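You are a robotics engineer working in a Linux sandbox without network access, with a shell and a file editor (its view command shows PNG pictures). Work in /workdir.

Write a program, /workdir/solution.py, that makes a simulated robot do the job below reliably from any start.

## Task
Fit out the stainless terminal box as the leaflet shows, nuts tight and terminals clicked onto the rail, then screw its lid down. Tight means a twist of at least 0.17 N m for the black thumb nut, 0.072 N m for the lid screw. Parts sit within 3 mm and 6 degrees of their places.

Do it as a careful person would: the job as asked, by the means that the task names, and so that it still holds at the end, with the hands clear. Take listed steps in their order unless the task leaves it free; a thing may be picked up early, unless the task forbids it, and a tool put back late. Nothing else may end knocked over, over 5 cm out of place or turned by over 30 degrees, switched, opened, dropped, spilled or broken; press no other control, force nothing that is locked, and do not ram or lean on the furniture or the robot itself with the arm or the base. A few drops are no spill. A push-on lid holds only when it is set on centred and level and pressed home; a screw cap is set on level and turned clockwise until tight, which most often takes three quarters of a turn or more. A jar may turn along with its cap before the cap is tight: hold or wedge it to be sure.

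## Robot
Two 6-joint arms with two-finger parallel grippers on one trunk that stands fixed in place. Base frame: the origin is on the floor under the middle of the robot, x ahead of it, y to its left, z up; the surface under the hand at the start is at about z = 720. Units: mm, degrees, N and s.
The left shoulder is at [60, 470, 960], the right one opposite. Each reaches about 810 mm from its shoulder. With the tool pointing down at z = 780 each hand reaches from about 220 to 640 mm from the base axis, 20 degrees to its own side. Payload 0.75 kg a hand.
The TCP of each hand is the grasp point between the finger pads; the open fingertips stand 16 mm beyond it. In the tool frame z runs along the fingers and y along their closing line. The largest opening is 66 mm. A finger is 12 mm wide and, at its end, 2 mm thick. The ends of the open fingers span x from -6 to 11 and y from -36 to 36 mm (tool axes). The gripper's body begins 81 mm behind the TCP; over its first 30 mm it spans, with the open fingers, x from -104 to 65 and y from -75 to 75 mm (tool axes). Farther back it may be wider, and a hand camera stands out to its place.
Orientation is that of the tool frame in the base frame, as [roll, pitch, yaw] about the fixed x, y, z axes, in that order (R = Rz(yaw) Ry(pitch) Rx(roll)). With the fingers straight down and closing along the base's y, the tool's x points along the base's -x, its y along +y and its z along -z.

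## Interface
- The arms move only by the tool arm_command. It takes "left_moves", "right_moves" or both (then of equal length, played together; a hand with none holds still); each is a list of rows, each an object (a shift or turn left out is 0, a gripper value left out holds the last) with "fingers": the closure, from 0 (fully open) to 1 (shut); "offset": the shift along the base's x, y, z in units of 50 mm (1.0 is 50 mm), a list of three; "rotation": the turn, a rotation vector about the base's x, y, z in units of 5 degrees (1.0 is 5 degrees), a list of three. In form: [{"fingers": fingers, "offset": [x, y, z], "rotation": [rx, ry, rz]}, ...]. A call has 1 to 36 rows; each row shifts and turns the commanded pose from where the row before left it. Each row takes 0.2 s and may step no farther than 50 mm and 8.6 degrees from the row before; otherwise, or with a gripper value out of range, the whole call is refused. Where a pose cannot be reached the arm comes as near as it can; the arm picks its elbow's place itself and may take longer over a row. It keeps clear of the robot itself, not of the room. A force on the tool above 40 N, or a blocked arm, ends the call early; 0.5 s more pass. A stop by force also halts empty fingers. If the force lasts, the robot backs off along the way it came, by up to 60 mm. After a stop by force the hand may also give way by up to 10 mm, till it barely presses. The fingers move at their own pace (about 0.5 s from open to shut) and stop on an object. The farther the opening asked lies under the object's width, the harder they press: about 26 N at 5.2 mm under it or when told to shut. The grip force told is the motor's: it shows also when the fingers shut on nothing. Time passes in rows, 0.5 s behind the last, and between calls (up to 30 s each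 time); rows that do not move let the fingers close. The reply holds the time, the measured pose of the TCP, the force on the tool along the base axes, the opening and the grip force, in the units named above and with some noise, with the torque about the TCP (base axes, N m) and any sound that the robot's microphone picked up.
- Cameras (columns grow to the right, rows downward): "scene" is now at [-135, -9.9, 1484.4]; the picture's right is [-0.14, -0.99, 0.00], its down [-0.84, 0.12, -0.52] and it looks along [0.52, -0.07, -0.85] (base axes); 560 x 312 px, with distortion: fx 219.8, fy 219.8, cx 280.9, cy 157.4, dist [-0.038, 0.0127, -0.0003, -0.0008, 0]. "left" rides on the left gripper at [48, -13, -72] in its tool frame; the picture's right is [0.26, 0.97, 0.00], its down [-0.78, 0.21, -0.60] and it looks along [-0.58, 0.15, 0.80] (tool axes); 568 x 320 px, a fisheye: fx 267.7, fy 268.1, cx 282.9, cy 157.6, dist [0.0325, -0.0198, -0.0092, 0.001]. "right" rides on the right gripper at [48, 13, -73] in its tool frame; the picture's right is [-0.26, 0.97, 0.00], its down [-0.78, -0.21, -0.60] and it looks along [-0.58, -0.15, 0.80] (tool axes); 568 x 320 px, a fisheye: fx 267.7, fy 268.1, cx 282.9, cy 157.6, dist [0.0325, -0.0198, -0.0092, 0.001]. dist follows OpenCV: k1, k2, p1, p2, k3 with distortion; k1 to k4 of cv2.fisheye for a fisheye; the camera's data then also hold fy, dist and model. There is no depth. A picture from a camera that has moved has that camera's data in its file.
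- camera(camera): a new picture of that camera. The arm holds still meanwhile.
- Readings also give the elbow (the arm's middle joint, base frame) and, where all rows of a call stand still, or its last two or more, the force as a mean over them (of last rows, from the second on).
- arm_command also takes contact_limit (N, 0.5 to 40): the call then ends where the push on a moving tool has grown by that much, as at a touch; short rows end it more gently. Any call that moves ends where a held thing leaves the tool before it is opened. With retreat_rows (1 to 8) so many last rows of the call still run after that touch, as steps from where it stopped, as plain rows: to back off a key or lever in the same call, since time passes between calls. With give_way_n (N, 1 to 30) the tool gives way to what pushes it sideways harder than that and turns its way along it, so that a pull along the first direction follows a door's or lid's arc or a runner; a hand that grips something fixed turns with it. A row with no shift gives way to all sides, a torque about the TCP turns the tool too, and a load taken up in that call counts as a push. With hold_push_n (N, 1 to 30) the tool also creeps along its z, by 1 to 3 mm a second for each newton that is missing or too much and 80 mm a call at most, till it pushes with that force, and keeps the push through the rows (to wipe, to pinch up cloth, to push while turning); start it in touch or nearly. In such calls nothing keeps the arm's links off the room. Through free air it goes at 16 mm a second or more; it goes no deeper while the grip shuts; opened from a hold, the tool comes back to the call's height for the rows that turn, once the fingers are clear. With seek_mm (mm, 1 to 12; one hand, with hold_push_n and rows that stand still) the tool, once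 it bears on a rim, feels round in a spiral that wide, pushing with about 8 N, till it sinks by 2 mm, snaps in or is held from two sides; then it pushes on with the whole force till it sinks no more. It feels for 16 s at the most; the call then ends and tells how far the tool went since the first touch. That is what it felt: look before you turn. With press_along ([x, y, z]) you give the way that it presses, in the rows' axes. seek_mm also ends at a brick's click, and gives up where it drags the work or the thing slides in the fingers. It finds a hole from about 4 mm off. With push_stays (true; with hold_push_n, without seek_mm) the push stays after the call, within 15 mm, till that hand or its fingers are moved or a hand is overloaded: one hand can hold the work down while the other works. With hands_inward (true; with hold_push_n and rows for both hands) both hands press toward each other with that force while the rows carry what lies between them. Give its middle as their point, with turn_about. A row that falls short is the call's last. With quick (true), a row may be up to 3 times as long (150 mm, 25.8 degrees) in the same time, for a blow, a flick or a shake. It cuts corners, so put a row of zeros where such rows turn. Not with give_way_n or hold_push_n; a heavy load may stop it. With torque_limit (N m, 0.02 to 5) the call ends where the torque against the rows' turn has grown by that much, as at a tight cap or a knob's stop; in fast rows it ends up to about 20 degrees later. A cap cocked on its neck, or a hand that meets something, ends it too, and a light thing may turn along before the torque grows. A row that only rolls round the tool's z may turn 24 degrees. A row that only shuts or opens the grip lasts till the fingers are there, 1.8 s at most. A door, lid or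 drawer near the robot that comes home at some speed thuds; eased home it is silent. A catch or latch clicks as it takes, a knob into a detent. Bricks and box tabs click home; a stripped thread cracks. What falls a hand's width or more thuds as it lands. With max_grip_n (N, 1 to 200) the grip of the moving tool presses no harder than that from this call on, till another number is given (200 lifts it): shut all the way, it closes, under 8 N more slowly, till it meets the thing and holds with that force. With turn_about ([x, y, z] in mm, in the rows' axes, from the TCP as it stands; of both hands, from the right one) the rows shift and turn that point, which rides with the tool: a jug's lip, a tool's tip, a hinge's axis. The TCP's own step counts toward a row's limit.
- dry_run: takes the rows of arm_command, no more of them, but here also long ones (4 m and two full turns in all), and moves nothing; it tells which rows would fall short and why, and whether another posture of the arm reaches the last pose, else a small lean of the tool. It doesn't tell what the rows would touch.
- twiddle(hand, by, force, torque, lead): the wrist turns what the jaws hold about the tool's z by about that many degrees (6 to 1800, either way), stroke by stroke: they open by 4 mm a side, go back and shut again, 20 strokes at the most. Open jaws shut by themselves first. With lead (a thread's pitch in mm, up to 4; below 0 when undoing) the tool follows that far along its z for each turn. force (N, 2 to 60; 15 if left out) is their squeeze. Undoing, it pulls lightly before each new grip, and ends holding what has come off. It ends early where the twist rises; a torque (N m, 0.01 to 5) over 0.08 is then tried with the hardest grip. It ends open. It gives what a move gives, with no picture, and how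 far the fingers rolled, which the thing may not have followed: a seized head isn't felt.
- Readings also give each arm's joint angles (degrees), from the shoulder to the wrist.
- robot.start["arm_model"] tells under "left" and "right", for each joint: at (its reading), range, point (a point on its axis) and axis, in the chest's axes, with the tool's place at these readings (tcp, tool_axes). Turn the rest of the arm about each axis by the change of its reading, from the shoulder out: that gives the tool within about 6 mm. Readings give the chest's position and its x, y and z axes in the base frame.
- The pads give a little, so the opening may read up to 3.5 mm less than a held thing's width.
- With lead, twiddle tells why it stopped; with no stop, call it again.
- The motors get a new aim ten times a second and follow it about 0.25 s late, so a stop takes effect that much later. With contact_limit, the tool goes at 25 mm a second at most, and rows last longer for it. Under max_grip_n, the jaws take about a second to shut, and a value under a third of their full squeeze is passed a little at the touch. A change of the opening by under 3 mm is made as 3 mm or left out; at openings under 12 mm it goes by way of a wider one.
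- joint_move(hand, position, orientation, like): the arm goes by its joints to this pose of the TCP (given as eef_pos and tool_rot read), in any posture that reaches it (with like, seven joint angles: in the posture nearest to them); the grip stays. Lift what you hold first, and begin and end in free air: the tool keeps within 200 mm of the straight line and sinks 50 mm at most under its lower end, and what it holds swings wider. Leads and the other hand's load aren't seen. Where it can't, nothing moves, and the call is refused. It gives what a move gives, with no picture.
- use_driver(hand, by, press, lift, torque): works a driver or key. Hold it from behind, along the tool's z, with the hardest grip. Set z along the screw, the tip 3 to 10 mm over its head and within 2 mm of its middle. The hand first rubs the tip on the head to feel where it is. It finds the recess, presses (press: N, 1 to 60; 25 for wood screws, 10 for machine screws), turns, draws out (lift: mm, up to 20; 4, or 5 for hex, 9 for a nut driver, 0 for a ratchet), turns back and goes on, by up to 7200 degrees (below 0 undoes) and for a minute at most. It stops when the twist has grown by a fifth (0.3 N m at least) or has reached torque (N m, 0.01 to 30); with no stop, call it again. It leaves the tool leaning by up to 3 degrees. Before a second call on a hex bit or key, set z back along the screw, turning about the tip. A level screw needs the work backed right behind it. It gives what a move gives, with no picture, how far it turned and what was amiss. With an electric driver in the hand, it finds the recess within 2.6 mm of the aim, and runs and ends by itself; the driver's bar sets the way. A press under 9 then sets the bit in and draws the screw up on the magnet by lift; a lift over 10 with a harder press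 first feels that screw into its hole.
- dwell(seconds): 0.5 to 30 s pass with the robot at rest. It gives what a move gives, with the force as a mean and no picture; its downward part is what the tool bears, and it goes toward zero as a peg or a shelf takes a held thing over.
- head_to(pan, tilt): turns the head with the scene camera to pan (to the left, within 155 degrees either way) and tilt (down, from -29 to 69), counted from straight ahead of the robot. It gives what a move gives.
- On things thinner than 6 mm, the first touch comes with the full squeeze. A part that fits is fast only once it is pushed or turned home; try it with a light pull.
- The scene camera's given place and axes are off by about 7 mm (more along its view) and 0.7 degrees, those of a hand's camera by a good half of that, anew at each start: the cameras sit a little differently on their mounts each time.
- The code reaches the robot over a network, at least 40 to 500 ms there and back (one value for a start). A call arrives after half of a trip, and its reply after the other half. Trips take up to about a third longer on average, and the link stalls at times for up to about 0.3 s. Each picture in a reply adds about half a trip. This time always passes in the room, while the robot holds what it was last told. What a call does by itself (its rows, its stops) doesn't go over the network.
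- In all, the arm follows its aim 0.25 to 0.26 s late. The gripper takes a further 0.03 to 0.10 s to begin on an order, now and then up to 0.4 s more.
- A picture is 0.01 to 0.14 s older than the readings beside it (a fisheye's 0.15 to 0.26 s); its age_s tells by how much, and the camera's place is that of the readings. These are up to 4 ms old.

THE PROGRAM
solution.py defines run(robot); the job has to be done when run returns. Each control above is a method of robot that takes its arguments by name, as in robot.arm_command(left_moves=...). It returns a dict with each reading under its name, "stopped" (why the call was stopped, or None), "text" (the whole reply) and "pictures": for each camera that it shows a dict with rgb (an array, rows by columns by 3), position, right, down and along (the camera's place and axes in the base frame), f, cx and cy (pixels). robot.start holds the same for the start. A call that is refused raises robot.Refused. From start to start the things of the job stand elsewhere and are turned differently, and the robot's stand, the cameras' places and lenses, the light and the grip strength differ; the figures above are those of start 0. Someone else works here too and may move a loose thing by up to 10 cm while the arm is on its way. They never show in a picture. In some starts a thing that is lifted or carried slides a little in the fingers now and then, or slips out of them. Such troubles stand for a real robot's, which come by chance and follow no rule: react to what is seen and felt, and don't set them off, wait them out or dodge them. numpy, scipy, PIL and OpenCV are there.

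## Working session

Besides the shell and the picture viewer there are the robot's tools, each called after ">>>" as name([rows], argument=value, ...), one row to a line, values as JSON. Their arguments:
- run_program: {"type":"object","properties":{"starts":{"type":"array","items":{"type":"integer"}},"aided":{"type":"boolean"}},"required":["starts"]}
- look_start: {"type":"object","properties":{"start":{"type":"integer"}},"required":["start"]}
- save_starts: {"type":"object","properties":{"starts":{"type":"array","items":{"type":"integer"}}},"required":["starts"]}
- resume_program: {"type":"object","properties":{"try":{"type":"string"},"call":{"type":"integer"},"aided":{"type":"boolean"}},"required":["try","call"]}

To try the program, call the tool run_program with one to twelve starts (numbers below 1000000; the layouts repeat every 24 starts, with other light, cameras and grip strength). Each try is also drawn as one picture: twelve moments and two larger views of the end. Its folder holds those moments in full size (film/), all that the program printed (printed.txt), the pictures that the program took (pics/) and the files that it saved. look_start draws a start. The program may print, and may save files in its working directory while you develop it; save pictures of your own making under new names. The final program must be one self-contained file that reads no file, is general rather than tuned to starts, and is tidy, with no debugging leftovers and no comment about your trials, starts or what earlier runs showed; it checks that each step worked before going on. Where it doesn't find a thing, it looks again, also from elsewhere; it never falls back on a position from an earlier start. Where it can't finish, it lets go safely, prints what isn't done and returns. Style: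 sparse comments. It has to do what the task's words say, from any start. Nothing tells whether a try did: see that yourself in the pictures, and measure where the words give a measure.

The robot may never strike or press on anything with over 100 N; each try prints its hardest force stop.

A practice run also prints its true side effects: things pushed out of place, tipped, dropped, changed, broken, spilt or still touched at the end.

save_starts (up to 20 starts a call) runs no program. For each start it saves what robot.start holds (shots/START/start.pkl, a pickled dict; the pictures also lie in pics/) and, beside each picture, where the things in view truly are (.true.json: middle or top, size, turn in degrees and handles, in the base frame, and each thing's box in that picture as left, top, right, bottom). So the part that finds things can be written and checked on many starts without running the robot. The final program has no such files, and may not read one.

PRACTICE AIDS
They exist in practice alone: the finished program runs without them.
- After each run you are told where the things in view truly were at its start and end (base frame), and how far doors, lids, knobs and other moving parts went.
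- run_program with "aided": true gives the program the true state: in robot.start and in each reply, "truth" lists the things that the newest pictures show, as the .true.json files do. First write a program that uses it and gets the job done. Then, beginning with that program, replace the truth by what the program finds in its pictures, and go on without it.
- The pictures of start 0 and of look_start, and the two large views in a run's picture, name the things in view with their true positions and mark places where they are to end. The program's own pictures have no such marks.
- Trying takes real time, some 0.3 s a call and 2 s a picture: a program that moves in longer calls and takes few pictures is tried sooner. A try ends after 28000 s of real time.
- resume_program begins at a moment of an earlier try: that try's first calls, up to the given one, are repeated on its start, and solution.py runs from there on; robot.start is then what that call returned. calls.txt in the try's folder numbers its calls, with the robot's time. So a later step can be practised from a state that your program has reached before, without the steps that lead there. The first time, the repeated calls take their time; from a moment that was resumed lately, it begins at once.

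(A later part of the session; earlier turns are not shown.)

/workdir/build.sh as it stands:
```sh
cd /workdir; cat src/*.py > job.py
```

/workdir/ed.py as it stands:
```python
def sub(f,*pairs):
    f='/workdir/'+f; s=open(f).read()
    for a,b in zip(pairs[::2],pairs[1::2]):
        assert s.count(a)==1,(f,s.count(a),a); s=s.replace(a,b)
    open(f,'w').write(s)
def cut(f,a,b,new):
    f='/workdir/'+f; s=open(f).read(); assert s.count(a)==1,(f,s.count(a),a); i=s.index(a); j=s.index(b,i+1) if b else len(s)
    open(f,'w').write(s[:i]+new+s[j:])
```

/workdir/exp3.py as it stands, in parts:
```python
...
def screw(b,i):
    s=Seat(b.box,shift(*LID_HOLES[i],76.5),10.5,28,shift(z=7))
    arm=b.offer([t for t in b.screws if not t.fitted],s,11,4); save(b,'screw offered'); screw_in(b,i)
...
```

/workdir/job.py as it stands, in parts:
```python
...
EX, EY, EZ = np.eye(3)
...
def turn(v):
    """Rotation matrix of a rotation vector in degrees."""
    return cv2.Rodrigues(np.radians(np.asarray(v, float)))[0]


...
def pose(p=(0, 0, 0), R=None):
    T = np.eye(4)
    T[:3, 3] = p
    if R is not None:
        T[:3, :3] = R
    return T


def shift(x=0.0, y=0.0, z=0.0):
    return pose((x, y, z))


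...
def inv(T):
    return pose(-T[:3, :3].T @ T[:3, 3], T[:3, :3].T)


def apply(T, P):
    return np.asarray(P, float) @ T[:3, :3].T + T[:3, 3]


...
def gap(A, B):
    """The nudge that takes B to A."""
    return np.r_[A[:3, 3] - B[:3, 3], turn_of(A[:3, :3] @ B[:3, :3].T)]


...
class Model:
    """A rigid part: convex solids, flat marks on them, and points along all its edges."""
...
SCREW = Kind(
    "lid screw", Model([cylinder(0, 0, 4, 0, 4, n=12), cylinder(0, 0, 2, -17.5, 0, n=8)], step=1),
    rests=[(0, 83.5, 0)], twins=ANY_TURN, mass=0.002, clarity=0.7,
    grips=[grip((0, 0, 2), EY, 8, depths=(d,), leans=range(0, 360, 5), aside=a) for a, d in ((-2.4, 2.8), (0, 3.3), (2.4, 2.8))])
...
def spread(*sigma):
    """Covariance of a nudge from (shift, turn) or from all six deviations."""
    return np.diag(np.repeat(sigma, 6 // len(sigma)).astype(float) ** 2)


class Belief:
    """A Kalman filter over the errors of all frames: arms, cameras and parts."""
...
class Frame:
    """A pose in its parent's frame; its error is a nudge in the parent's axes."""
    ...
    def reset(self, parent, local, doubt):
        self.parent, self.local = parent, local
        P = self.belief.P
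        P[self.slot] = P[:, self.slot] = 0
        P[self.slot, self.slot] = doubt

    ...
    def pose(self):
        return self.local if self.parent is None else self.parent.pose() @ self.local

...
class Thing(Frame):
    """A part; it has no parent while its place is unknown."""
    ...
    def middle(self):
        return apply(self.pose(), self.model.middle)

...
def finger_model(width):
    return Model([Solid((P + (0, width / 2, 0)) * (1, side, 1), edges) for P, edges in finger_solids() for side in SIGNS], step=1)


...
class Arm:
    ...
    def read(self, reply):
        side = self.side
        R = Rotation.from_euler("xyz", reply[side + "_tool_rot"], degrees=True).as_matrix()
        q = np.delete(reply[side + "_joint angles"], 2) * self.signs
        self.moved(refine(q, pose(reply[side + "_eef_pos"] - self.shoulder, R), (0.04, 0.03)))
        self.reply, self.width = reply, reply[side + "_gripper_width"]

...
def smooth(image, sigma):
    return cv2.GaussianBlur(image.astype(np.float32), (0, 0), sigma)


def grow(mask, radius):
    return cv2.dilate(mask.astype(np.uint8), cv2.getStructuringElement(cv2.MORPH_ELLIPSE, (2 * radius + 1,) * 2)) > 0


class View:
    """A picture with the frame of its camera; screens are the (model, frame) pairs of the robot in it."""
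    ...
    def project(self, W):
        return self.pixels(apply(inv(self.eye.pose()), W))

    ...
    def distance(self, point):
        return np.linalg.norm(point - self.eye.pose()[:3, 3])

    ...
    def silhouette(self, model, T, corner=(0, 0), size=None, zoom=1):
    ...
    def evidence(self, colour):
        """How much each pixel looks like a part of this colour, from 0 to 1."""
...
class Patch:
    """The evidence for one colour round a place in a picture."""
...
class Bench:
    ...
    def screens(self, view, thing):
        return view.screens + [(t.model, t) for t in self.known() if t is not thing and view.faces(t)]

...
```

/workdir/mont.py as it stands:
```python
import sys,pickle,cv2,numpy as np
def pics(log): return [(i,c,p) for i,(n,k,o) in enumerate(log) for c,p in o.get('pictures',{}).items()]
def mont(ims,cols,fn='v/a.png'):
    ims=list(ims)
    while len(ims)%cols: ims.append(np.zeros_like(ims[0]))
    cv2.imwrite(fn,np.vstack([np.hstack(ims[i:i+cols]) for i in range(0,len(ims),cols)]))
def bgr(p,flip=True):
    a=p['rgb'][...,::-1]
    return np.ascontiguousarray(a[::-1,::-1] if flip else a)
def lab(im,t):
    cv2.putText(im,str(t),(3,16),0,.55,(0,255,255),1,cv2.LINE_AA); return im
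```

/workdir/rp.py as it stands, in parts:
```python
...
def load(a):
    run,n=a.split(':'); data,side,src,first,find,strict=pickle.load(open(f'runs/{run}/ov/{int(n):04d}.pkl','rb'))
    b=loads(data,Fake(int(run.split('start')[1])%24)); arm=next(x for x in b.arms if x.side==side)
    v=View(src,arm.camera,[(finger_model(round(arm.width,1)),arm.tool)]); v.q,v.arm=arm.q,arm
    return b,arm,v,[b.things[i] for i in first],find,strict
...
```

```bash
cd /workdir && cp -r src src_020 && cat >> src/f_see.py <<'EOF'


def held_screw(view, screw, random):
    """Pose in the tool, its doubt and the unexplained area (mm2) of a held screw that is seen against the mat."""
    fingers, tool = view.screens[0]
    start, hand = screw.local @ shift(z=2), tool.pose()
    hidden = grow(view.silhouette(fingers, hand) > 0.2, 1)
    patch = Patch(view, view.evidence("steel"), hidden, view.project(apply(hand @ start, 0 * EZ)), 62)
    pixel = (view.distance(screw.middle()) / view.f[0]) ** 2
    usual = np.array([1.3, 0.3, 1.3, 3.5, 8, 0.5])

    def local(x):
        return start @ pose(x[:3], turn(x[3:])) @ shift(z=-2)

    def misfit(x):
        shape = view.silhouette(screw.model, hand @ local(x), patch.corner, patch.size, 2)
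        return pixel * np.abs(shape * patch.open - patch.evidence).sum()

    mean, doubt = np.zeros(6), np.diag(1.7 * usual) ** 2
    for _ in range(10):
        draws = random.multivariate_normal(mean, doubt, 200)
        cost = np.array([misfit(x) for x in draws]) / 0.6 + ((draws / usual) ** 2).sum(1) / 2
        best = draws[np.argsort(cost)[:30]]
        mean, doubt = best.mean(0), 1.5 * np.cov(best.T) + np.diag(0.05 * usual) ** 2
    return local(mean), misfit(mean)
EOF
sh build.sh && cat > g2.py <<'EOF'
import pickle,cv2,numpy as np,time,sys
from job import *
from mont import *
C=pickle.load(open('gauges.pkl','rb')); ims=[]
for c in C:
    B=Belief(); tool=Frame(B,None); eye=Frame(B,tool,c['cam']); v=View(c['p'],eye,[(finger_model(c['w']),tool)])
    gs=[g for g in SCREW.grasps if abs(np.degrees(np.arcsin(g.tool[2,0]))-c['lean'])<1 and g.tool[2,2]<0 and g.tool[1,1]>0]
    g=gs[1]; s=Thing(B,SCREW,'steel'); s.reset(tool,inv(g.tool),spread(0,0))
    t=time.time(); T,m=held_screw(v,s,np.random.default_rng(0)); T2,_=held_screw(v,s,np.random.default_rng(1))
    d=gap(g.tool@T,np.eye(4)); tip=apply(T,(0,0,-17.5))-apply(T2,(0,0,-17.5))
    print(c['name'],c['lean'],np.round(d[:5],1),'old tilt',c['old'][4],'mis %.1f'%m,'rep',np.round(g.tool[:3,:3]@tip,1),'%.1fs'%(time.time()-t))
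    u=v.project(apply(T,(0,0,-3))).round().astype(int); z=3; h=36
    im=cv2.resize(v.rgb[u[1]-h:u[1]+h,u[0]-h:u[0]+h,::-1],None,fx=z,fy=z,interpolation=cv2.INTER_CUBIC)
    sh=cv2.resize(v.silhouette(SCREW.model,T,u-h,np.array([2*h,2*h]),3),None,fx=z,fy=z,interpolation=cv2.INTER_LINEAR)
    im=np.ascontiguousarray(im); cv2.drawContours(im,cv2.findContours((sh>.5).astype(np.uint8),cv2.RETR_EXTERNAL,cv2.CHAIN_APPROX_NONE)[0],-1,(0,0,255),1)
    ims.append(lab(np.ascontiguousarray(im[::-1,::-1]),f"{c['name'][1:]} L{c['lean']} {d[4]:.0f} m{m:.0f}"))
mont(ims[:32],8,'v/a.png'); mont(ims[32:],8,'v/b.png')
EOF
python g2.py
```

```text
80/361 50 [-0.7  0.3  0.8  3.3 -2.1] old tilt -5.1 mis 4.9 rep [-0. -0. -0.] 2.0s
810/160 40 [-1.7  0.2  1.3  1.4 -0.8] old tilt -0.9 mis 1.5 rep [-0.  0. -0.] 2.0s
810/190 40 [-2.4  0.1  1.1  0.2  0.3] old tilt -7.3 mis 254.6 rep [ 0.  -0.1 -0.2] 2.1s
810/245 50 [-0.3  0.   1.   2.7  0.3] old tilt -3.9 mis 3.8 rep [-0.  -0.  -0.3] 2.0s
814/179 50 [-0.5 -0.3  0.4 -6.1 -2.5] old tilt 4.4 mis 107.9 rep [-0.  -0.  -0.2] 2.0s
814/254 50 [-2.5 -0.   1.2  0.8 -2.1] old tilt 8.0 mis 13.2 rep [-0.  -0.  -0.1] 2.0s
816/109 40 [-1.9  0.1  0.8  1.9 -4.1] old tilt -5.5 mis 61.7 rep [-0. -0. -0.] 2.0s
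816/141 50 [-0.8  0.1  0.1  2.4  0.3] old tilt -0.8 mis 65.8 rep [-0.1 -0.  -0.2] 2.0s
816/200 -45 [ 1.1  0.1  0.8  1.6 -4. ] old tilt -1.8 mis 142.5 rep [ 0. -0.  0.] 2.0s
816/248 50 [-0.9 -0.1  0.8 -0.2 -3.7] old tilt -6.7 mis 5.7 rep [-0.1 -0.  -0.2] 2.1s
84/108 50 [ -0.   -0.4   3.9  -1.9 -37.9] old tilt -5.6 mis 60.1 rep [0.5 0.1 0.1] 2.1s
84/138 50 [-1.7 -0.1  1.1  0.1 -0.8] old tilt -8.1 mis 7.7 rep [-0.   0.  -0.1] 1.9s
87/338 40 [-0.5  0.1  1.3 -2.   0.3] old tilt 7.3 mis 43.4 rep [ 0.  -0.1  0. ] 2.0s
89/106 40 [-0.7  0.2  1.3  3.1  0.3] old tilt -5.1 mis 3.1 rep [-0.  -0.1 -0.1] 2.0s
89/141 -45 [ 2.2  0.   1.   4.  -7.3] old tilt -4.9 mis 13.8 rep [ 0.1 -0.  -0. ] 2.1s
927/110 50 [-0.4 -0.2 -0.9 -1.7 -4.7] old tilt 2.8 mis 4.2 rep [-0.   0.  -0.2] 2.0s
927/330 45 [-1.  -0.3  1.2 -2.2 -0.6] old tilt 3.5 mis 30.6 rep [ 0.  -0.  -0.1] 1.9s
927/404 45 [-1.1 -0.1 -0.1 -0.6 -1.1] old tilt -0.7 mis 4.1 rep [-0.  -0.  -0.2] 2.0s
927/475 40 [-0.9  0.1  0.1 -3.5 -0. ] old tilt 8.2 mis 3.3 rep [ 0.  -0.   0.1] 2.2s
928/116 50 [-1.5  0.2  1.4  1.7 -1.8] old tilt 0.7 mis 103.4 rep [ 0.  0. -0.] 2.1s
928/286 50 [-1.4 -0.2  1.  -0.7 -3.2] old tilt 14.3 mis 3.8 rep [-0.  -0.  -0.1] 2.0s
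928/376 50 [ 0.2 -0.5  0.5 -6.1  0.7] old tilt 12.1 mis 4.6 rep [-0.   0.  -0.1] 2.0s
928/456 45 [-1.  -0.1  0.4 -2.3 -2.5] old tilt -2.2 mis 138.2 rep [-0.  -0.  -0.1] 2.1s
933/116 50 [-0.6 -0.   1.1  0.1 -5.2] old tilt 1.3 mis 6.8 rep [-0.   0.  -0.2] 2.0s
933/344 50 [-0.6 -0.   1.3 -1.  -5. ] old tilt -6.0 mis 49.5 rep [-0.  -0.1 -0.2] 2.0s
933/417 40 [-1.5 -0.3  1.8 -2.2 -1.6] old tilt 10.4 mis 362.1 rep [ 0. -0. -0.] 2.1s
933/463 -45 [-0.1  0.2  0.7  1.6  2.7] old tilt 8.8 mis 9.5 rep [ 0.1  0.  -0. ] 2.1s
934/88 40 [-0.3  0.2  0.9 -0.9 -8.7] old tilt 0.9 mis 2.3 rep [ 0.1 -0.1 -0. ] 2.0s
934/245 55 [-1.9 -0.3  3.  -1.6 -0.8] old tilt 0.4 mis 6.2 rep [-0.1 -0.  -0.2] 2.1s
934/309 50 [-0.2 -0.1  1.1  2.8  0.3] old tilt 11.0 mis 2.3 rep [0.1 0.1 0.2] 2.0s
934/365 55 [-0.6 -0.3  1.5 -1.  -4.2] old tilt -5.9 mis 4.4 rep [ 0.   0.  -0.1] 2.1s
935/190 35 [ 1.2 -0.1 -1.3  1.4  4.3] old tilt -3.1 mis 2.2 rep [0.1 0.  0.1] 2.0s
935/358 55 [-1.1 -0.   1.1 -0.4 -1. ] old tilt -1.8 mis 162.0 rep [ 0. -0. -0.] 2.0s
935/445 60 [-1.4 -0.2  1.4 -2.8 -1. ] old tilt 2.3 mis 137.1 rep [-0.  -0.  -0.1] 2.0s
935/505 55 [ 0.8  0.1 -0.6 -0.9  0.3] old tilt -3.4 mis 4.1 rep [-0.1  0.  -0.2] 2.0s
936/113 45 [ 0.7  0.   0.  -1.1  5. ] old tilt 4.7 mis 1.4 rep [0.1 0.  0. ] 2.0s
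936/329 40 [-1.3 -0.2  0.4 -4.4 -4.8] old tilt 4.3 mis 4.2 rep [-0.  -0.  -0.3] 2.1s
936/442 40 [-1.7 -0.2 -0.1 -3.5 -0.5] old tilt 2.8 mis 4.2 rep [-0.1  0.  -0.2] 2.0s
936/502 45 [-1.4 -0.1  0.5  1.2 -7.3] old tilt -6.3 mis 6.3 rep [-0.   0.  -0.1] 2.1s
938/115 50 [-0.   0.3  1.1  2.5 -5.6] old tilt -6.8 mis 1.9 rep [-0.1  0.1 -0.2] 2.0s
938/345 50 [-0.2 -0.2  1.  -1.7 -3.3] old tilt -6.6 mis 1.5 rep [0.2 0.1 0. ] 2.0s
938/426 50 [-1.6 -0.1  2.  -0.7 -1. ] old tilt -1.9 mis 248.9 rep [0.  0.  0.1] 2.1s
938/484 40 [ 0.5 -0.  -0.1  0.3  1.4] old tilt 3.0 mis 1.2 rep [ 0. -0.  0.] 2.1s
939/83 45 [-3.5  0.2  3.2  0.3 -2. ] old tilt 3.7 mis 12.0 rep [ 0. -0.  0.] 2.1s
939/143 -45 [ 0.8  0.4 -1.1  3.8 -2.8] old tilt 1.3 mis 11.8 rep [-0. -0.  0.] 2.1s
941/91 40 [-2.3 -0.2  2.   0.4 -7.3] old tilt -7.0 mis 36.7 rep [0.  0.  0.1] 2.0s
941/301 -50 [ 1.3 -0.3  2.9 -4.6 -5.5] old tilt -1.8 mis 56.4 rep [-0.   0.   0.1] 2.0s
941/353 55 [-0.   0.1  0.9  4.7  5.1] old tilt 15.6 mis 13.6 rep [0.2 0.1 0. ] 2.0s
941/415 50 [-0.2 -0.2  1.4  4.9  3.7] old tilt 16.6 mis 2.3 rep [-0.  -0.  -0.1] 2.0s
941/514 40 [-2.2  0.   0.7 -0.4  1.4] old tilt -0.7 mis 1.2 rep [-0.  -0.1 -0.1] 2.0s
943/109 50 [ 0.  -0.   1.  -3.5  4.1] old tilt 6.8 mis 25.0 rep [ 0. -0.  0.] 2.1s
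943/343 50 [-0.2 -0.3  0.9 -5.7 -2.8] old tilt 12.6 mis 231.8 rep [ 0.  -0.  -0.1] 2.1s
943/423 45 [-1.6  0.1  1.   4.8  0.4] old tilt 2.1 mis 2.2 rep [0.1 0.1 0.1] 2.1s
943/498 45 [ 1.4 -0.4 -0.2 -7.5 -0.3] old tilt 1.2 mis 3.5 rep [ 0. -0. -0.] 2.1s
944/136 50 [  1.    0.2   0.8   0.1 -11.2] old tilt -9.4 mis 251.3 rep [ 0.1 -0.1  0.1] 2.1s
944/237 40 [ -5.6   0.2   3.3   0.5 -21.1] old tilt 9.1 mis 336.1 rep [-0.8 -0.8 -2.8] 2.1s
944/407 40 [ 0.1  0.  -0.8  0.6  1. ] old tilt -10.7 mis 1.8 rep [ 0.  -0.1  0. ] 2.1s
944/534 40 [ -5.2  -0.2   3.   -3.2 -13.9] old tilt 3.7 mis 34.1 rep [ 0.  0. -0.] 2.0s
944/578 50 [-1.7 -0.1  1.2 -3.7 -1.5] old tilt -4.3 mis 76.8 rep [ 0. -0. -0.] 2.0s
947/85 40 [-1.6 -0.3  0.2 -0.9 -5.9] old tilt 11.2 mis 127.6 rep [0. 0. 0.] 2.0s
947/144 -45 [-0.2  0.6  1.1 12.3 -3.2] old tilt -4.7 mis 11.6 rep [0.1 0.  0. ] 2.1s
```

View /workdir/v/a.png

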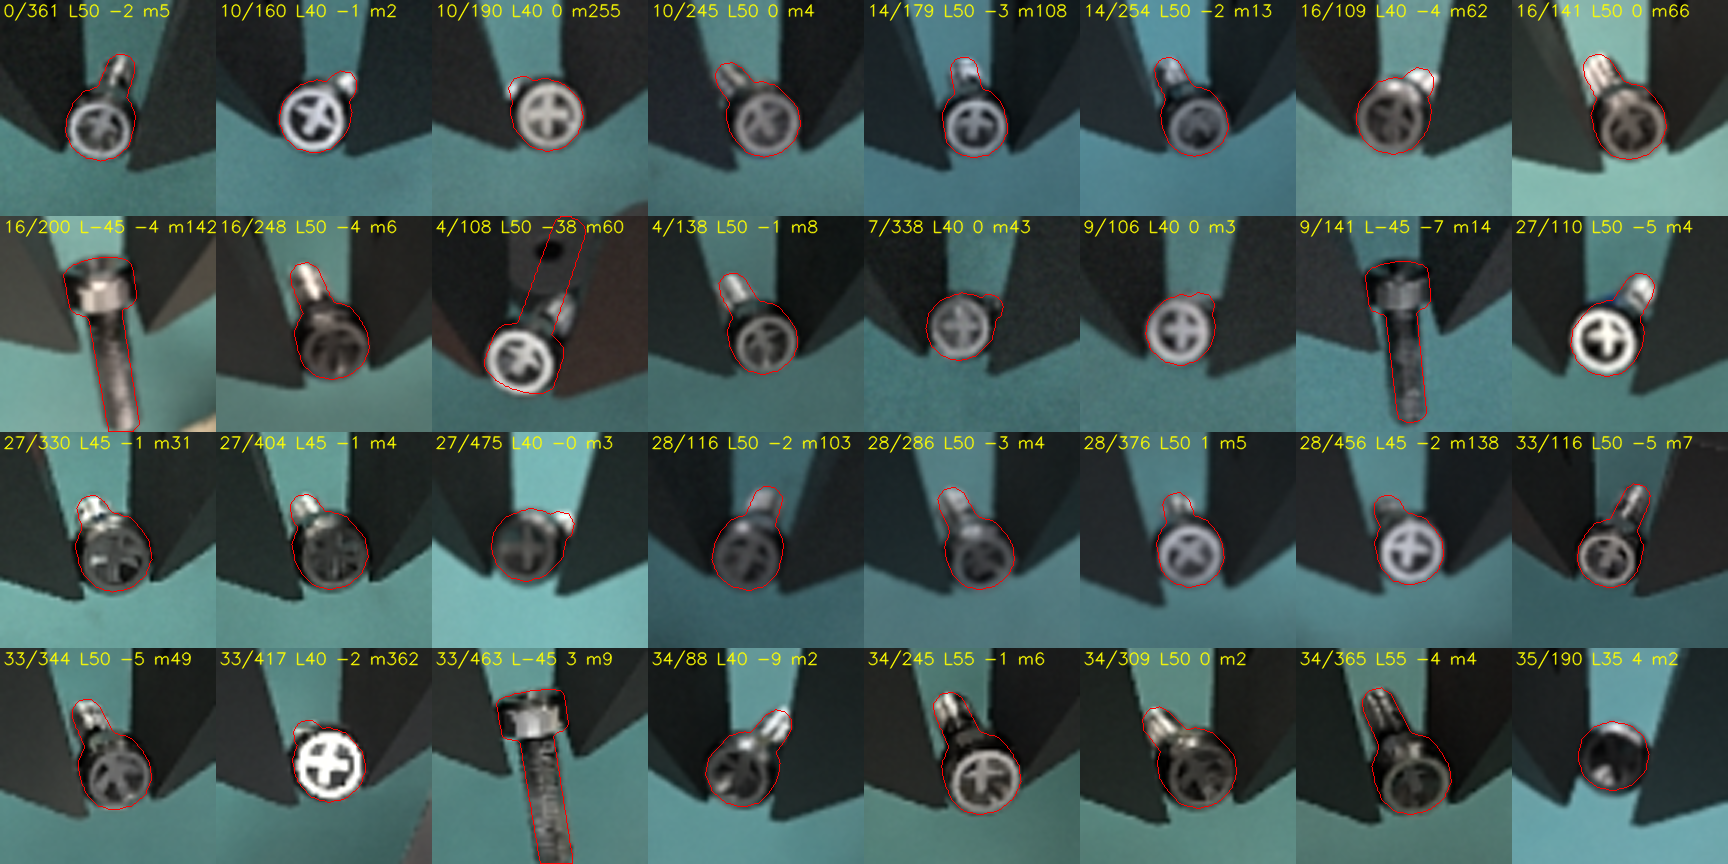

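View /workdir/v/b.png

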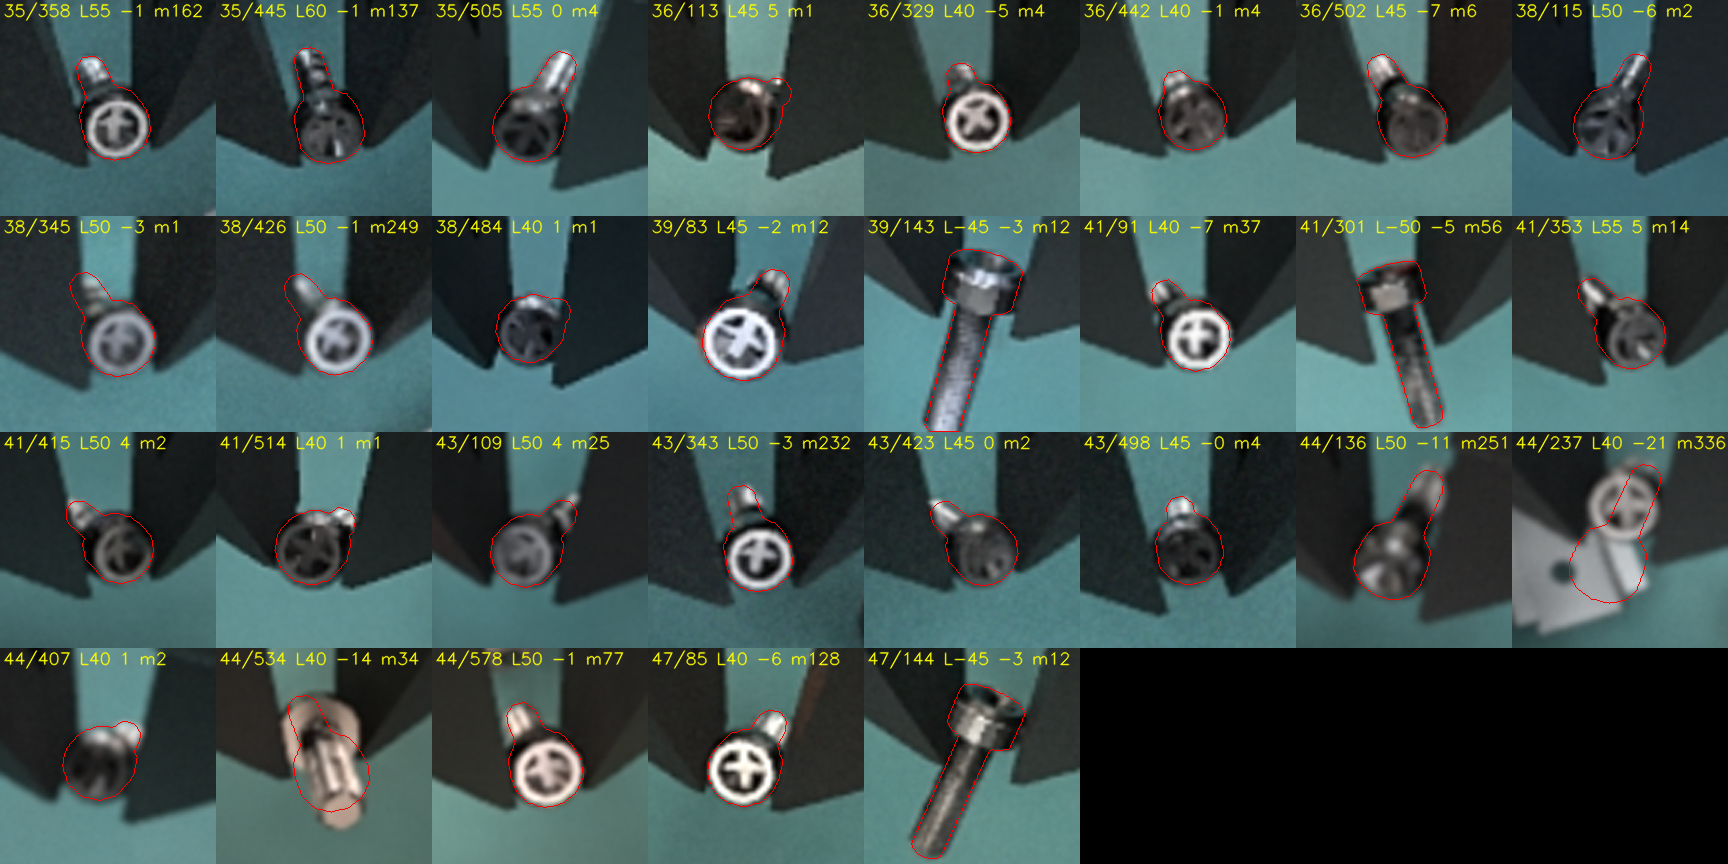

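```bash
cd /workdir && python - <<'EOF'
from ed import *
cut('src/f_see.py','def held_screw(',None,'''def held_screw(view, screw, random):
    """Pose in the tool of a held screw that is seen against the mat, and the area (mm2) round it that this leaves unexplained."""
    fingers, tool = view.screens[0]
    start, hand = screw.local @ shift(z=2), tool.pose()
    hidden = grow(view.silhouette(fingers, hand) > 0.2, 1)
    patch = Patch(view, view.evidence("steel"), hidden, view.project(apply(hand @ start, 0 * EZ)), 62)
    pixel = (view.distance(screw.middle()) / view.f[0]) ** 2
    usual = np.array([1.3, 0.3, 1.3, 3.5, 5, 0.5])

    def local(x):
        return start @ pose(x[:3], turn(x[3:])) @ shift(z=-2)

    def shape(x):
        return view.silhouette(screw.model, hand @ local(x), patch.corner, patch.size, 2)

    def misfit(x):
        return pixel * np.abs(shape(x) * patch.open - patch.evidence)

    mean, doubt = np.zeros(6), np.diag(2 * usual) ** 2
    for _ in range(8):
        draws = random.multivariate_normal(mean, doubt, 160)
        cost = np.array([misfit(x).sum() for x in draws]) / 0.6 + ((draws / usual) ** 2).sum(1) / 2
        best = draws[np.argsort(cost)[:24]]
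        mean, doubt = best.mean(0), 1.5 * np.cov(best.T) + np.diag(0.05 * usual) ** 2
    return local(mean), misfit(mean)[grow(shape(mean) > 0.5, 8)].sum() + ((mean / usual) ** 2).sum() / 2
''')
EOF
sh build.sh; python g2.py | awk '{print $1,$2,$(NF-7),$(NF-6),$(NF-5),$(NF-4)}' | grep -o '^[0-9/]* [-0-9]*\|mis [0-9.]*' | paste - - | tr '\t\n' '  ' | fold -w 200
cat > g3.py <<'EOF'
import glob,json,cv2,numpy as np
from job import *
from mont import *
import pickle
C={c['name']:c for c in pickle.load(open('gauges.pkl','rb'))}; ims=[]
for d in sorted(glob.glob('runs/019_start*')):
    L=open(d+'/log.txt').read().split('\n')
    cams=[int(l.split()[0]) for l in open(d+'/calls.txt') if 'camera' in l]; pics=sorted((f for f in glob.glob(d+'/pics/*.png') if '/000_' not in f),key=lambda f:int(f.split('/')[-1].split('_')[0]))
    m=dict(zip(cams,pics)); looks=None
    for l in L:
        if 'GAUGE' in l: c=C[f"9{d.split('start')[1]}/{l.split()[0]}"]; looks=[]
        elif looks is not None and '  look ' in l: looks.append(int(l.split()[0]))
        elif looks is not None and ('jaws 15' in l or 'tipped' in l or 'does not go' in l):
            if len(looks)>=3:
                B=Belief(); tool=Frame(B,None); eye=Frame(B,tool,c['cam']); v=View(c['p'],eye,[(finger_model(c['w']),tool)])
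                g=[g for g in SCREW.grasps if abs(np.degrees(np.arcsin(g.tool[2,0]))-c['lean'])<1 and g.tool[2,2]<0 and g.tool[1,1]>0][1]; s=Thing(B,SCREW,'steel'); s.reset(tool,inv(g.tool),spread(0,0))
                T,_=held_screw(v,s,np.random.default_rng(0)); head=v.silhouette(Model(SCREW.model.solids[:1]),T)>0.5
                u=v.project(apply(T,(0,0,-3))).round().astype(int); h=30
                a,b=(cv2.imread(m[n]) for n in (looks[1],looks[-1]))
                ga,gb=(smooth(x,1.0).mean(2) for x in (a,b))
                r=max(np.corrcoef(ga[head],np.roll(gb,(i,j),(0,1))[head])[0,1] for i in range(-3,4) for j in range(-3,4))
                im=np.hstack([cv2.resize(x[u[1]-h:u[1]+h,u[0]-h:u[0]+h][::-1,::-1],None,fx=2,fy=2,interpolation=cv2.INTER_CUBIC) for x in (a,b)])
                ims.append(lab(np.ascontiguousarray(im),f"{c['name'][1:]} r{r:.2f} {'T' if 'jaws' not in l else ''}"))
            looks=None
mont(ims,7)
EOF
python g3.py
```

```text
80/361 50 mis 6.1 810/160 40 mis 3.2 810/190 40 mis 4.8 810/245 50 mis 4.3 814/179 50 mis 8.5 814/254 50 mis 9.7 816/109 40 mis 4.1 816/141 50 mis 4.0 816/200 -45 mis 9.1 816/248 50 mis 6.4 84/108 50 
mis 75.4 84/138 50 mis 6.4 87/338 40 89/106 40 mis 4.3 89/141 -45 mis 16.8 927/110 50 mis 4.9 927/330 45 mis 4.4 927/404 45 927/475 40 mis 4.3 928/116 50 mis 8.0 928/286 50 mis 5.0 928/376 50 mis 6.6 
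928/456 45 mis 2.9 933/116 50 mis 7.8 933/344 50 mis 6.4 933/417 40 mis 6.4 933/463 -45 934/88 40 mis 4.5 934/245 55 mis 9.1 934/309 50 mis 3.1 934/365 55 mis 4.2 935/190 35 mis 3.6 935/358 55 mis 4.9
 935/445 60 mis 7.3 935/505 55 mis 4.4 936/113 45 mis 2.2 936/329 40 mis 6.6 936/442 40 mis 4.0 936/502 45 mis 8.3 938/115 50 mis 3.2 938/345 50 938/426 50 mis 4.2 938/484 40 mis 1.4 939/83 45 mis 18.
2 939/143 -45 mis 13.3 941/91 40 mis 7.5 941/301 -50 mis 17.2 941/353 55 mis 5.5 941/415 50 mis 4.7 941/514 40 943/109 50 mis 4.3 943/343 50 mis 9.9 943/423 45 mis 4.2 943/498 45 mis 6.8 944/136 50 mi
s 6.6 944/237 40 mis 93.8 944/407 40 mis 2.0 944/534 40 mis 49.0 944/578 50 mis 4.1 947/85 40 mis 4.5 947/144 -45 mis 18.3  
```

View /workdir/v/a.png

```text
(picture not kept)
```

```bash
cd /workdir && ls runs | grep 020; cat exp7.py; grep -v '^[0-9]* [0-9]*    \(line\|settle\)' runs/020*/log.txt | cut -c1-170 | tail -70; python - <<'EOF'
import pickle
s=pickle.load(open('shots/0/start.pkl','rb')); print(s['arm_model']['left']['range'],s['arm_model']['right']['range'])
EOF
grep -h TEXT runs/01[789]*/log.txt | cut -d' ' -f5- | sed 's/[0-9.]\+/N/g' | cut -c1-210 | sort | uniq -c | sort -rn | head -20
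```

```text
020_start28
from harness import *
import harness
def task(b,n):
    for a in b.arms: a.read(b.robot.start); a.aim=a.q; a.anchor()
    hole=LID_HOLES[0]
    frame,local=b.lid,shift(*hole,LID_THICKNESS); thing=b.fastener(frame,local); terrain=b.terrain(thing)
    cost,arm,grasp,first,last=job.best_stroke(terrain,b.arms,frame.pose()@local,SCREW_TURNING,15); full=first-last
    S=arm.side
    def tools(span=full,step=7.6): span=min(span,full); return np.array([frame.pose()@local@spin(z=a)@grasp.tool for a in np.linspace(first,first-span,int(span/step)+2)])
    arm.opening=15; b.go(arm,b.hover(terrain,arm,tools()[0],30)); b.look(arm,[b.box,frame]); arm.line(shift(z=5)@tools()[0],learn=True)
    def ready(k=0): arm.settle(shift(z=1.5)@tools()[k],1.3,1.5,2.5,tries=3,learn=False)
    def stroke(tag,span,step,lim=0,shut=0,reads=0,press=0.7):
        ready(); path=arm.solve(tools(span,step)); hit=''; Ms=[]
        try:
            arm.follow(path[[0]*4],1,push=-press*EZ,jaws=(3,shut)); M0=arm.reply[S+'_torque'][2]
            if step>8.4:
                aims=[q+arm.aim-path[0] for q in path]; T=forward(np.array(aims)); rows=[{'offset':(d[:3]/50).tolist(),'rotation':(d[3:]/5).tolist()} for d in (gap(v,u) for u,v in zip(T,T[1:]))]
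                r=b.robot.arm_command(**{S+'_moves':rows},quick=True,**({'torque_limit':lim} if lim else {})); arm.read(r); arm.aim=aims[-1]
                if r['stopped']: arm.aim=arm.q; raise Trouble(r['stopped'])
            else: arm.follow(path[1:],push=-press*EZ,**({'torque_limit':lim} if lim else {}))
            Ms=[arm.reply[S+'_torque'][2]]; q6=[arm.q[5]]
            for _ in range(reads): arm.send([arm.aim],[arm.opening]); Ms.append(arm.reply[S+'_torque'][2]); q6.append(arm.q[5])
            hit='lag '+f1(arm.aim[5]-np.array(q6),2)
        except Trouble as e: hit='TORQUE' if 'torque' in str(e) else 'TORQUE? '+str(e)[:70]
        w=arm.width; at=np.abs(path-arm.q).sum(1).argmin()
        if 'TORQUE' in hit: arm.jaws(15); arm.anchor()
        back=arm.solve(tools(span)); arm.follow(np.r_[[arm.q],back[np.abs(back-arm.q).sum(1).argmin()::-1]],1,push=0.7*EZ,jaws=(1,15))
        say(f'PROBE {tag} step {step} lim {lim} {hit} turned {at*min(span,full)/(len(path)-1):.0f} w {w} M0 {M0} M {Ms}'); return hit
    for sign in (1,-1):
        for shut in (15,0):
            ready(); arm.follow(arm.solve(tools())[[0]*4],1,push=-0.7*EZ,jaws=(3,shut)); q=arm.q; T=arm.pose(); u=sign*T[:3,0]; out=[]
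            try:
                for F in (range(0,60,3) if shut==0 else (0,2,4,6)):
                    arm.follow([q],3,push=F*u-0.7*EZ); f=np.array(arm.reply[S+'_ft_force']); out.append(f'{F}:{-f@u:.1f}/{(arm.pose()-T)[:3,3]@u:.1f}/{arm.width}')
                    if arm.width<4 or abs(f@u)>30: break
            except Trouble as e: out.append('stopped '+str(e)[:50])
            say('LATERAL',sign,shut,f1(u,2),' '.join(out))
            if not arm.anchored: arm.jaws(15); arm.anchor()
            arm.follow([arm.q],1,push=2*EZ,jaws=(0,15)); arm.line(shift(z=10)@arm.pose()); arm.line(shift(z=8)@tools()[0]); 
    for i in range(5):
        for shut in (0,15): stroke(f'decay {shut}',60,7.6,0,shut,3)
    for step in (7.6,3,16):
        for shut in (0,15):
            for lim in ((0.04,0.06,0.08,0.1,0.12) if shut==0 else (0.02,0.04)):
                stroke(f'ladder {shut}',60 if step<10 else 96,step,lim,shut)
    arm.jaws(15); b.lift_clear(arm); say('ALL DONE')
155 776   TEXT arm_command stopped in row 3 (left hand): the held thing left the tool; the commanded pose is now the measured one stopped in row 3 (left hand): the held t
155 776 LATERAL 1 0 [0.31 -0.95 -0.00] 0:1.6/-0.0/7.8 3:10.1/0.1/7.8 6:2.7/0.2/7.8 9:3.6/0.4/7.8 12:7.7/0.5/7.8 15:9.1/0.6/7.8 18:17.5/3.4/7.8 21:13.7/4.5/7.5 stopped sto
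156 777    jaws 15.0 -> 15.0 0.1N
166 793 LATERAL -1 15 [-0.31 0.95 0.00] 0:-2.3/-0.1/15.0 2:-1.0/2.4/15.0 4:1.0/2.6/15.0 6:6.0/2.8/15.0
182 818   TEXT arm_command stopped in row 4 (left hand): the arm was blocked; the commanded pose is now the measured one stopped in row 4 (left hand): the arm was blocked
182 818 LATERAL -1 0 [-0.30 0.95 0.00] 0:-6.3/0.0/7.5 3:8.0/0.3/7.5 6:1.2/1.4/7.5 9:8.2/1.6/7.5 12:4.8/1.8/7.5 15:10.0/2.0/7.5 18:10.2/2.2/7.5 21:19.4/3.6/7.5 24:18.2/3.9
183 820    jaws 15.0 -> 15.3 0.0N
194 837 PROBE decay 0 step 7.6 lim 0 lag [0.46 0.26 0.16 0.16] turned 60 w 7.5 M0 -0.02 M [0.12, 0.13, 0.11, 0.12]
202 850 PROBE decay 15 step 7.6 lim 0 lag [0.47 0.44 0.43 0.44] turned 60 w 15.3 M0 0.01 M [0.05, 0.08, 0.05, 0.07]
210 864 PROBE decay 0 step 7.6 lim 0 lag [0.44 0.24 0.19 0.19] turned 60 w 7.5 M0 -0.02 M [0.13, 0.1, 0.07, 0.06]
218 877 PROBE decay 15 step 7.6 lim 0 lag [0.37 0.28 0.28 0.28] turned 60 w 15.3 M0 -0.03 M [0.07, 0.1, 0.08, 0.04]
226 891 PROBE decay 0 step 7.6 lim 0 lag [0.55 0.39 0.36 0.36] turned 60 w 7.8 M0 0.03 M [0.19, 0.1, 0.07, 0.06]
234 904 PROBE decay 15 step 7.6 lim 0 lag [0.11 0.01 0.02 0.02] turned 60 w 14.6 M0 0.01 M [0.05, 0.05, 0.07, 0.06]
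241 917 PROBE decay 0 step 7.6 lim 0 lag [0.26 0.09 0.09 0.09] turned 60 w 7.5 M0 -0.03 M [0.15, 0.08, 0.06, 0.05]
248 930 PROBE decay 15 step 7.6 lim 0 lag [0.20 0.06 0.06 0.05] turned 60 w 15.3 M0 -0.07 M [0.03, 0.03, 0.04, 0.07]
257 944 PROBE decay 0 step 7.6 lim 0 lag [0.54 0.13 0.13 0.03] turned 60 w 7.8 M0 0.05 M [0.15, 0.1, 0.04, 0.06]
264 956 PROBE decay 15 step 7.6 lim 0 lag [-0.09 -0.19 -0.24 -0.24] turned 60 w 15.0 M0 0.07 M [0.02, 0.05, 0.02, 0.0]
267 961   TEXT arm_command stopped in row 3 (left hand): the torque grew by the amount asked; the commanded pose is now the measured one stopped in row 3 (left hand): the
268 962    jaws 15.0 -> 14.6 0.0N
270 966 PROBE ladder 0 step 7.6 lim 0.04 TORQUE turned 8 w 7.8 M0 0.0 M []
274 972   TEXT arm_command stopped in row 4 (left hand): the torque grew by the amount asked; the commanded pose is now the measured one stopped in row 4 (left hand): the
275 973    jaws 15.0 -> 14.6 0.1N
277 976 PROBE ladder 0 step 7.6 lim 0.06 TORQUE turned 22 w 7.8 M0 -0.02 M []
282 988 PROBE ladder 0 step 7.6 lim 0.08 lag [0.52] turned 60 w 7.5 M0 -0.04 M [0.15]
286 999 PROBE ladder 0 step 7.6 lim 0.1 lag [0.30] turned 60 w 7.8 M0 -0.04 M [0.13]
290 1010 PROBE ladder 0 step 7.6 lim 0.12 lag [0.64] turned 60 w 7.5 M0 -0.03 M [0.12]
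295 1020 PROBE ladder 15 step 7.6 lim 0.02 lag [0.64] turned 60 w 15.3 M0 -0.02 M [0.07]
300 1032 PROBE ladder 15 step 7.6 lim 0.04 lag [0.25] turned 60 w 15.3 M0 -0.02 M [0.08]
305 1047 PROBE ladder 0 step 3 lim 0.04 lag [0.26] turned 60 w 7.1 M0 0.05 M [0.14]
309 1055   TEXT arm_command stopped in row 7 (left hand): the torque grew by the amount asked; the commanded pose is now the measured one stopped in row 7 (left hand): th
310 1056    jaws 15.0 -> 14.6 0.0N
312 1060 PROBE ladder 0 step 3 lim 0.06 TORQUE turned 17 w 7.8 M0 -0.02 M []
316 1069   TEXT arm_command stopped in row 9 (left hand): the torque grew by the amount asked; the commanded pose is now the measured one stopped in row 9 (left hand): th
317 1070    jaws 15.0 -> 15.3 0.0N
319 1073 PROBE ladder 0 step 3 lim 0.08 TORQUE turned 23 w 7.5 M0 -0.05 M []
324 1090 PROBE ladder 0 step 3 lim 0.1 lag [0.21] turned 60 w 7.1 M0 -0.01 M [0.15]
329 1105 PROBE ladder 0 step 3 lim 0.12 lag [0.62] turned 60 w 7.1 M0 -0.02 M [0.18]
330 1106 ):
  File "/workdir/harness.py", line 127, in main
    task(b,n)
    ~~~~^^^^^
  File "/workdir/exp7.py", line 45, in task
    stroke(f'ladder {shut}',60 if step<10 else 96,step,lim,shut)
    ~~~~~~^^^^^^^^^^^^^^^^^^^^^^^^^^^^^^^^^^^^^^^^^^^^^^^^^^^^^^
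  File "/workdir/exp7.py", line 13, in stroke
    ready(); path=arm.solve(tools(span,step)); hit=''; Ms=[]
    ~~~~~^^
  File "/workdir/exp7.py", line 11, in ready
    def ready(k=0): arm.settle(shift(z=1.5)@tools()[k],1.3,1.5,2.5,tries=3,learn=False)
                    ~~~~~~~~~~^^^^^^^^^^^^^^^^^^^^^^^^^^^^^^^^^^^^^^^^^^^^^^^^^^^^^^^^^
  File "/workdir/harness.py", line 46, in w
    try: r=fn(self,*a,**k)
           ~~^^^^^^^^^^^^^
  File "/workdir/job.py", line 743, in settle
    self.follow([start + step + urge], learn=learn, push=push)
    ~~~~~~~~~~~^^^^^^^^^^^^^^^^^^^^^^^^^^^^^^^^^^^^^^^^^^^^^^^
  File "/workdir/job.py", line 680, in follow
    self.send(aims, [self.opening] * n + [opening] * (len(aims) - n), **options)
    ~~~~~~~~~^^^^^^^^^^^^^^^^^^^^^^^^^^^^^^^^^^^^^^^^^^^^^^^^^^^^^^^^^^^^^^^^^^^
  File "/workdir/harness.py", line 74, in sd
    try: send(a,aims,*x,**k)
         ~~~~^^^^^^^^^^^^^^^
  File "/workdir/job.py", line 661, in send
    reply = self.robot.arm_command(**{self.side + "_moves": rows[i:i + 36]}, **options)
  File "/workdir/harness.py", line 15, in call
    if time.time()-T0>s.limit: raise SystemExit('time limit')
                               ^^^^^^^^^^^^^^^^^^^^^^^^^^^^^^
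SystemExit: time limit

330 1106 STATE 330 at the end
[[-175.0, 175.0], [-104.0, 70.0], [0.0, 0.0], [2.0, 178.0], [-175.0, 175.0], [-105.0, 126.0], [-175.0, 175.0]] [[-175.0, 175.0], [-104.0, 70.0], [0.0, 0.0], [2.0, 178.0], [-175.0, 175.0], [-105.0, 126.0], [-175.0, 175.0]]
     73 TEXT arm_command None stops so far: N, the hardest at N N
     44 TEXT arm_command stopped in row N (left hand): the torque grew by the amount asked; the commanded pose is now the measured one stopped in row N (left hand): the torque grew by the amount asked; the commanded po
     17 TEXT arm_command None heard: snap
     10 TEXT arm_command None left hand out of reach, approached as far as the arm can: row N (row N: joint N at its end (N is at the shoulder); short by N mm and N degrees)
      9 TEXT arm_command stopped in row N (right hand): the torque grew by the amount asked; the commanded pose is now the measured one stopped in row N (right hand): the torque grew by the amount asked; the commanded 
      8 TEXT twiddle the twist at the wrist rose to the torque asked for fingers rolled: N / strokes: N / stopped: the twist at the wrist rose to the torque asked for
      7 TEXT arm_command stopped in row N (left hand): the held thing left the tool; the commanded pose is now the measured one stopped in row N (left hand): the held thing left the tool; the commanded pose is now the 
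      2 TEXT joint_move None stops so far: N, the hardest at N N
      2 TEXT arm_command stopped in row N (left hand): the force on the tool passed its limit at N N (the readings are from after the stop); the commanded pose is now the measured one stops so far: N, the hardest at N 
      1 TEXT twiddle the arm has no room for the strokes fingers rolled: N / strokes: N / stopped: the arm has no room for the strokes
      1 TEXT twiddle None fingers rolled: N / strokes: N
      1 TEXT arm_command stopped in row N (right hand): the held thing left the tool; the commanded pose is now the measured one stopped in row N (right hand): the held thing left the tool; the commanded pose is now th
      1 TEXT arm_command stopped in row N (left hand): the force on the tool passed its limit at N N (the readings are from after the stop); the commanded pose is now the measured one stopped in row N (left hand): the 
      1 TEXT arm_command None right hand out of reach, approached as far as the arm can: row N (row N: joint N at its end (N is at the shoulder); short by N mm and N degrees)
```

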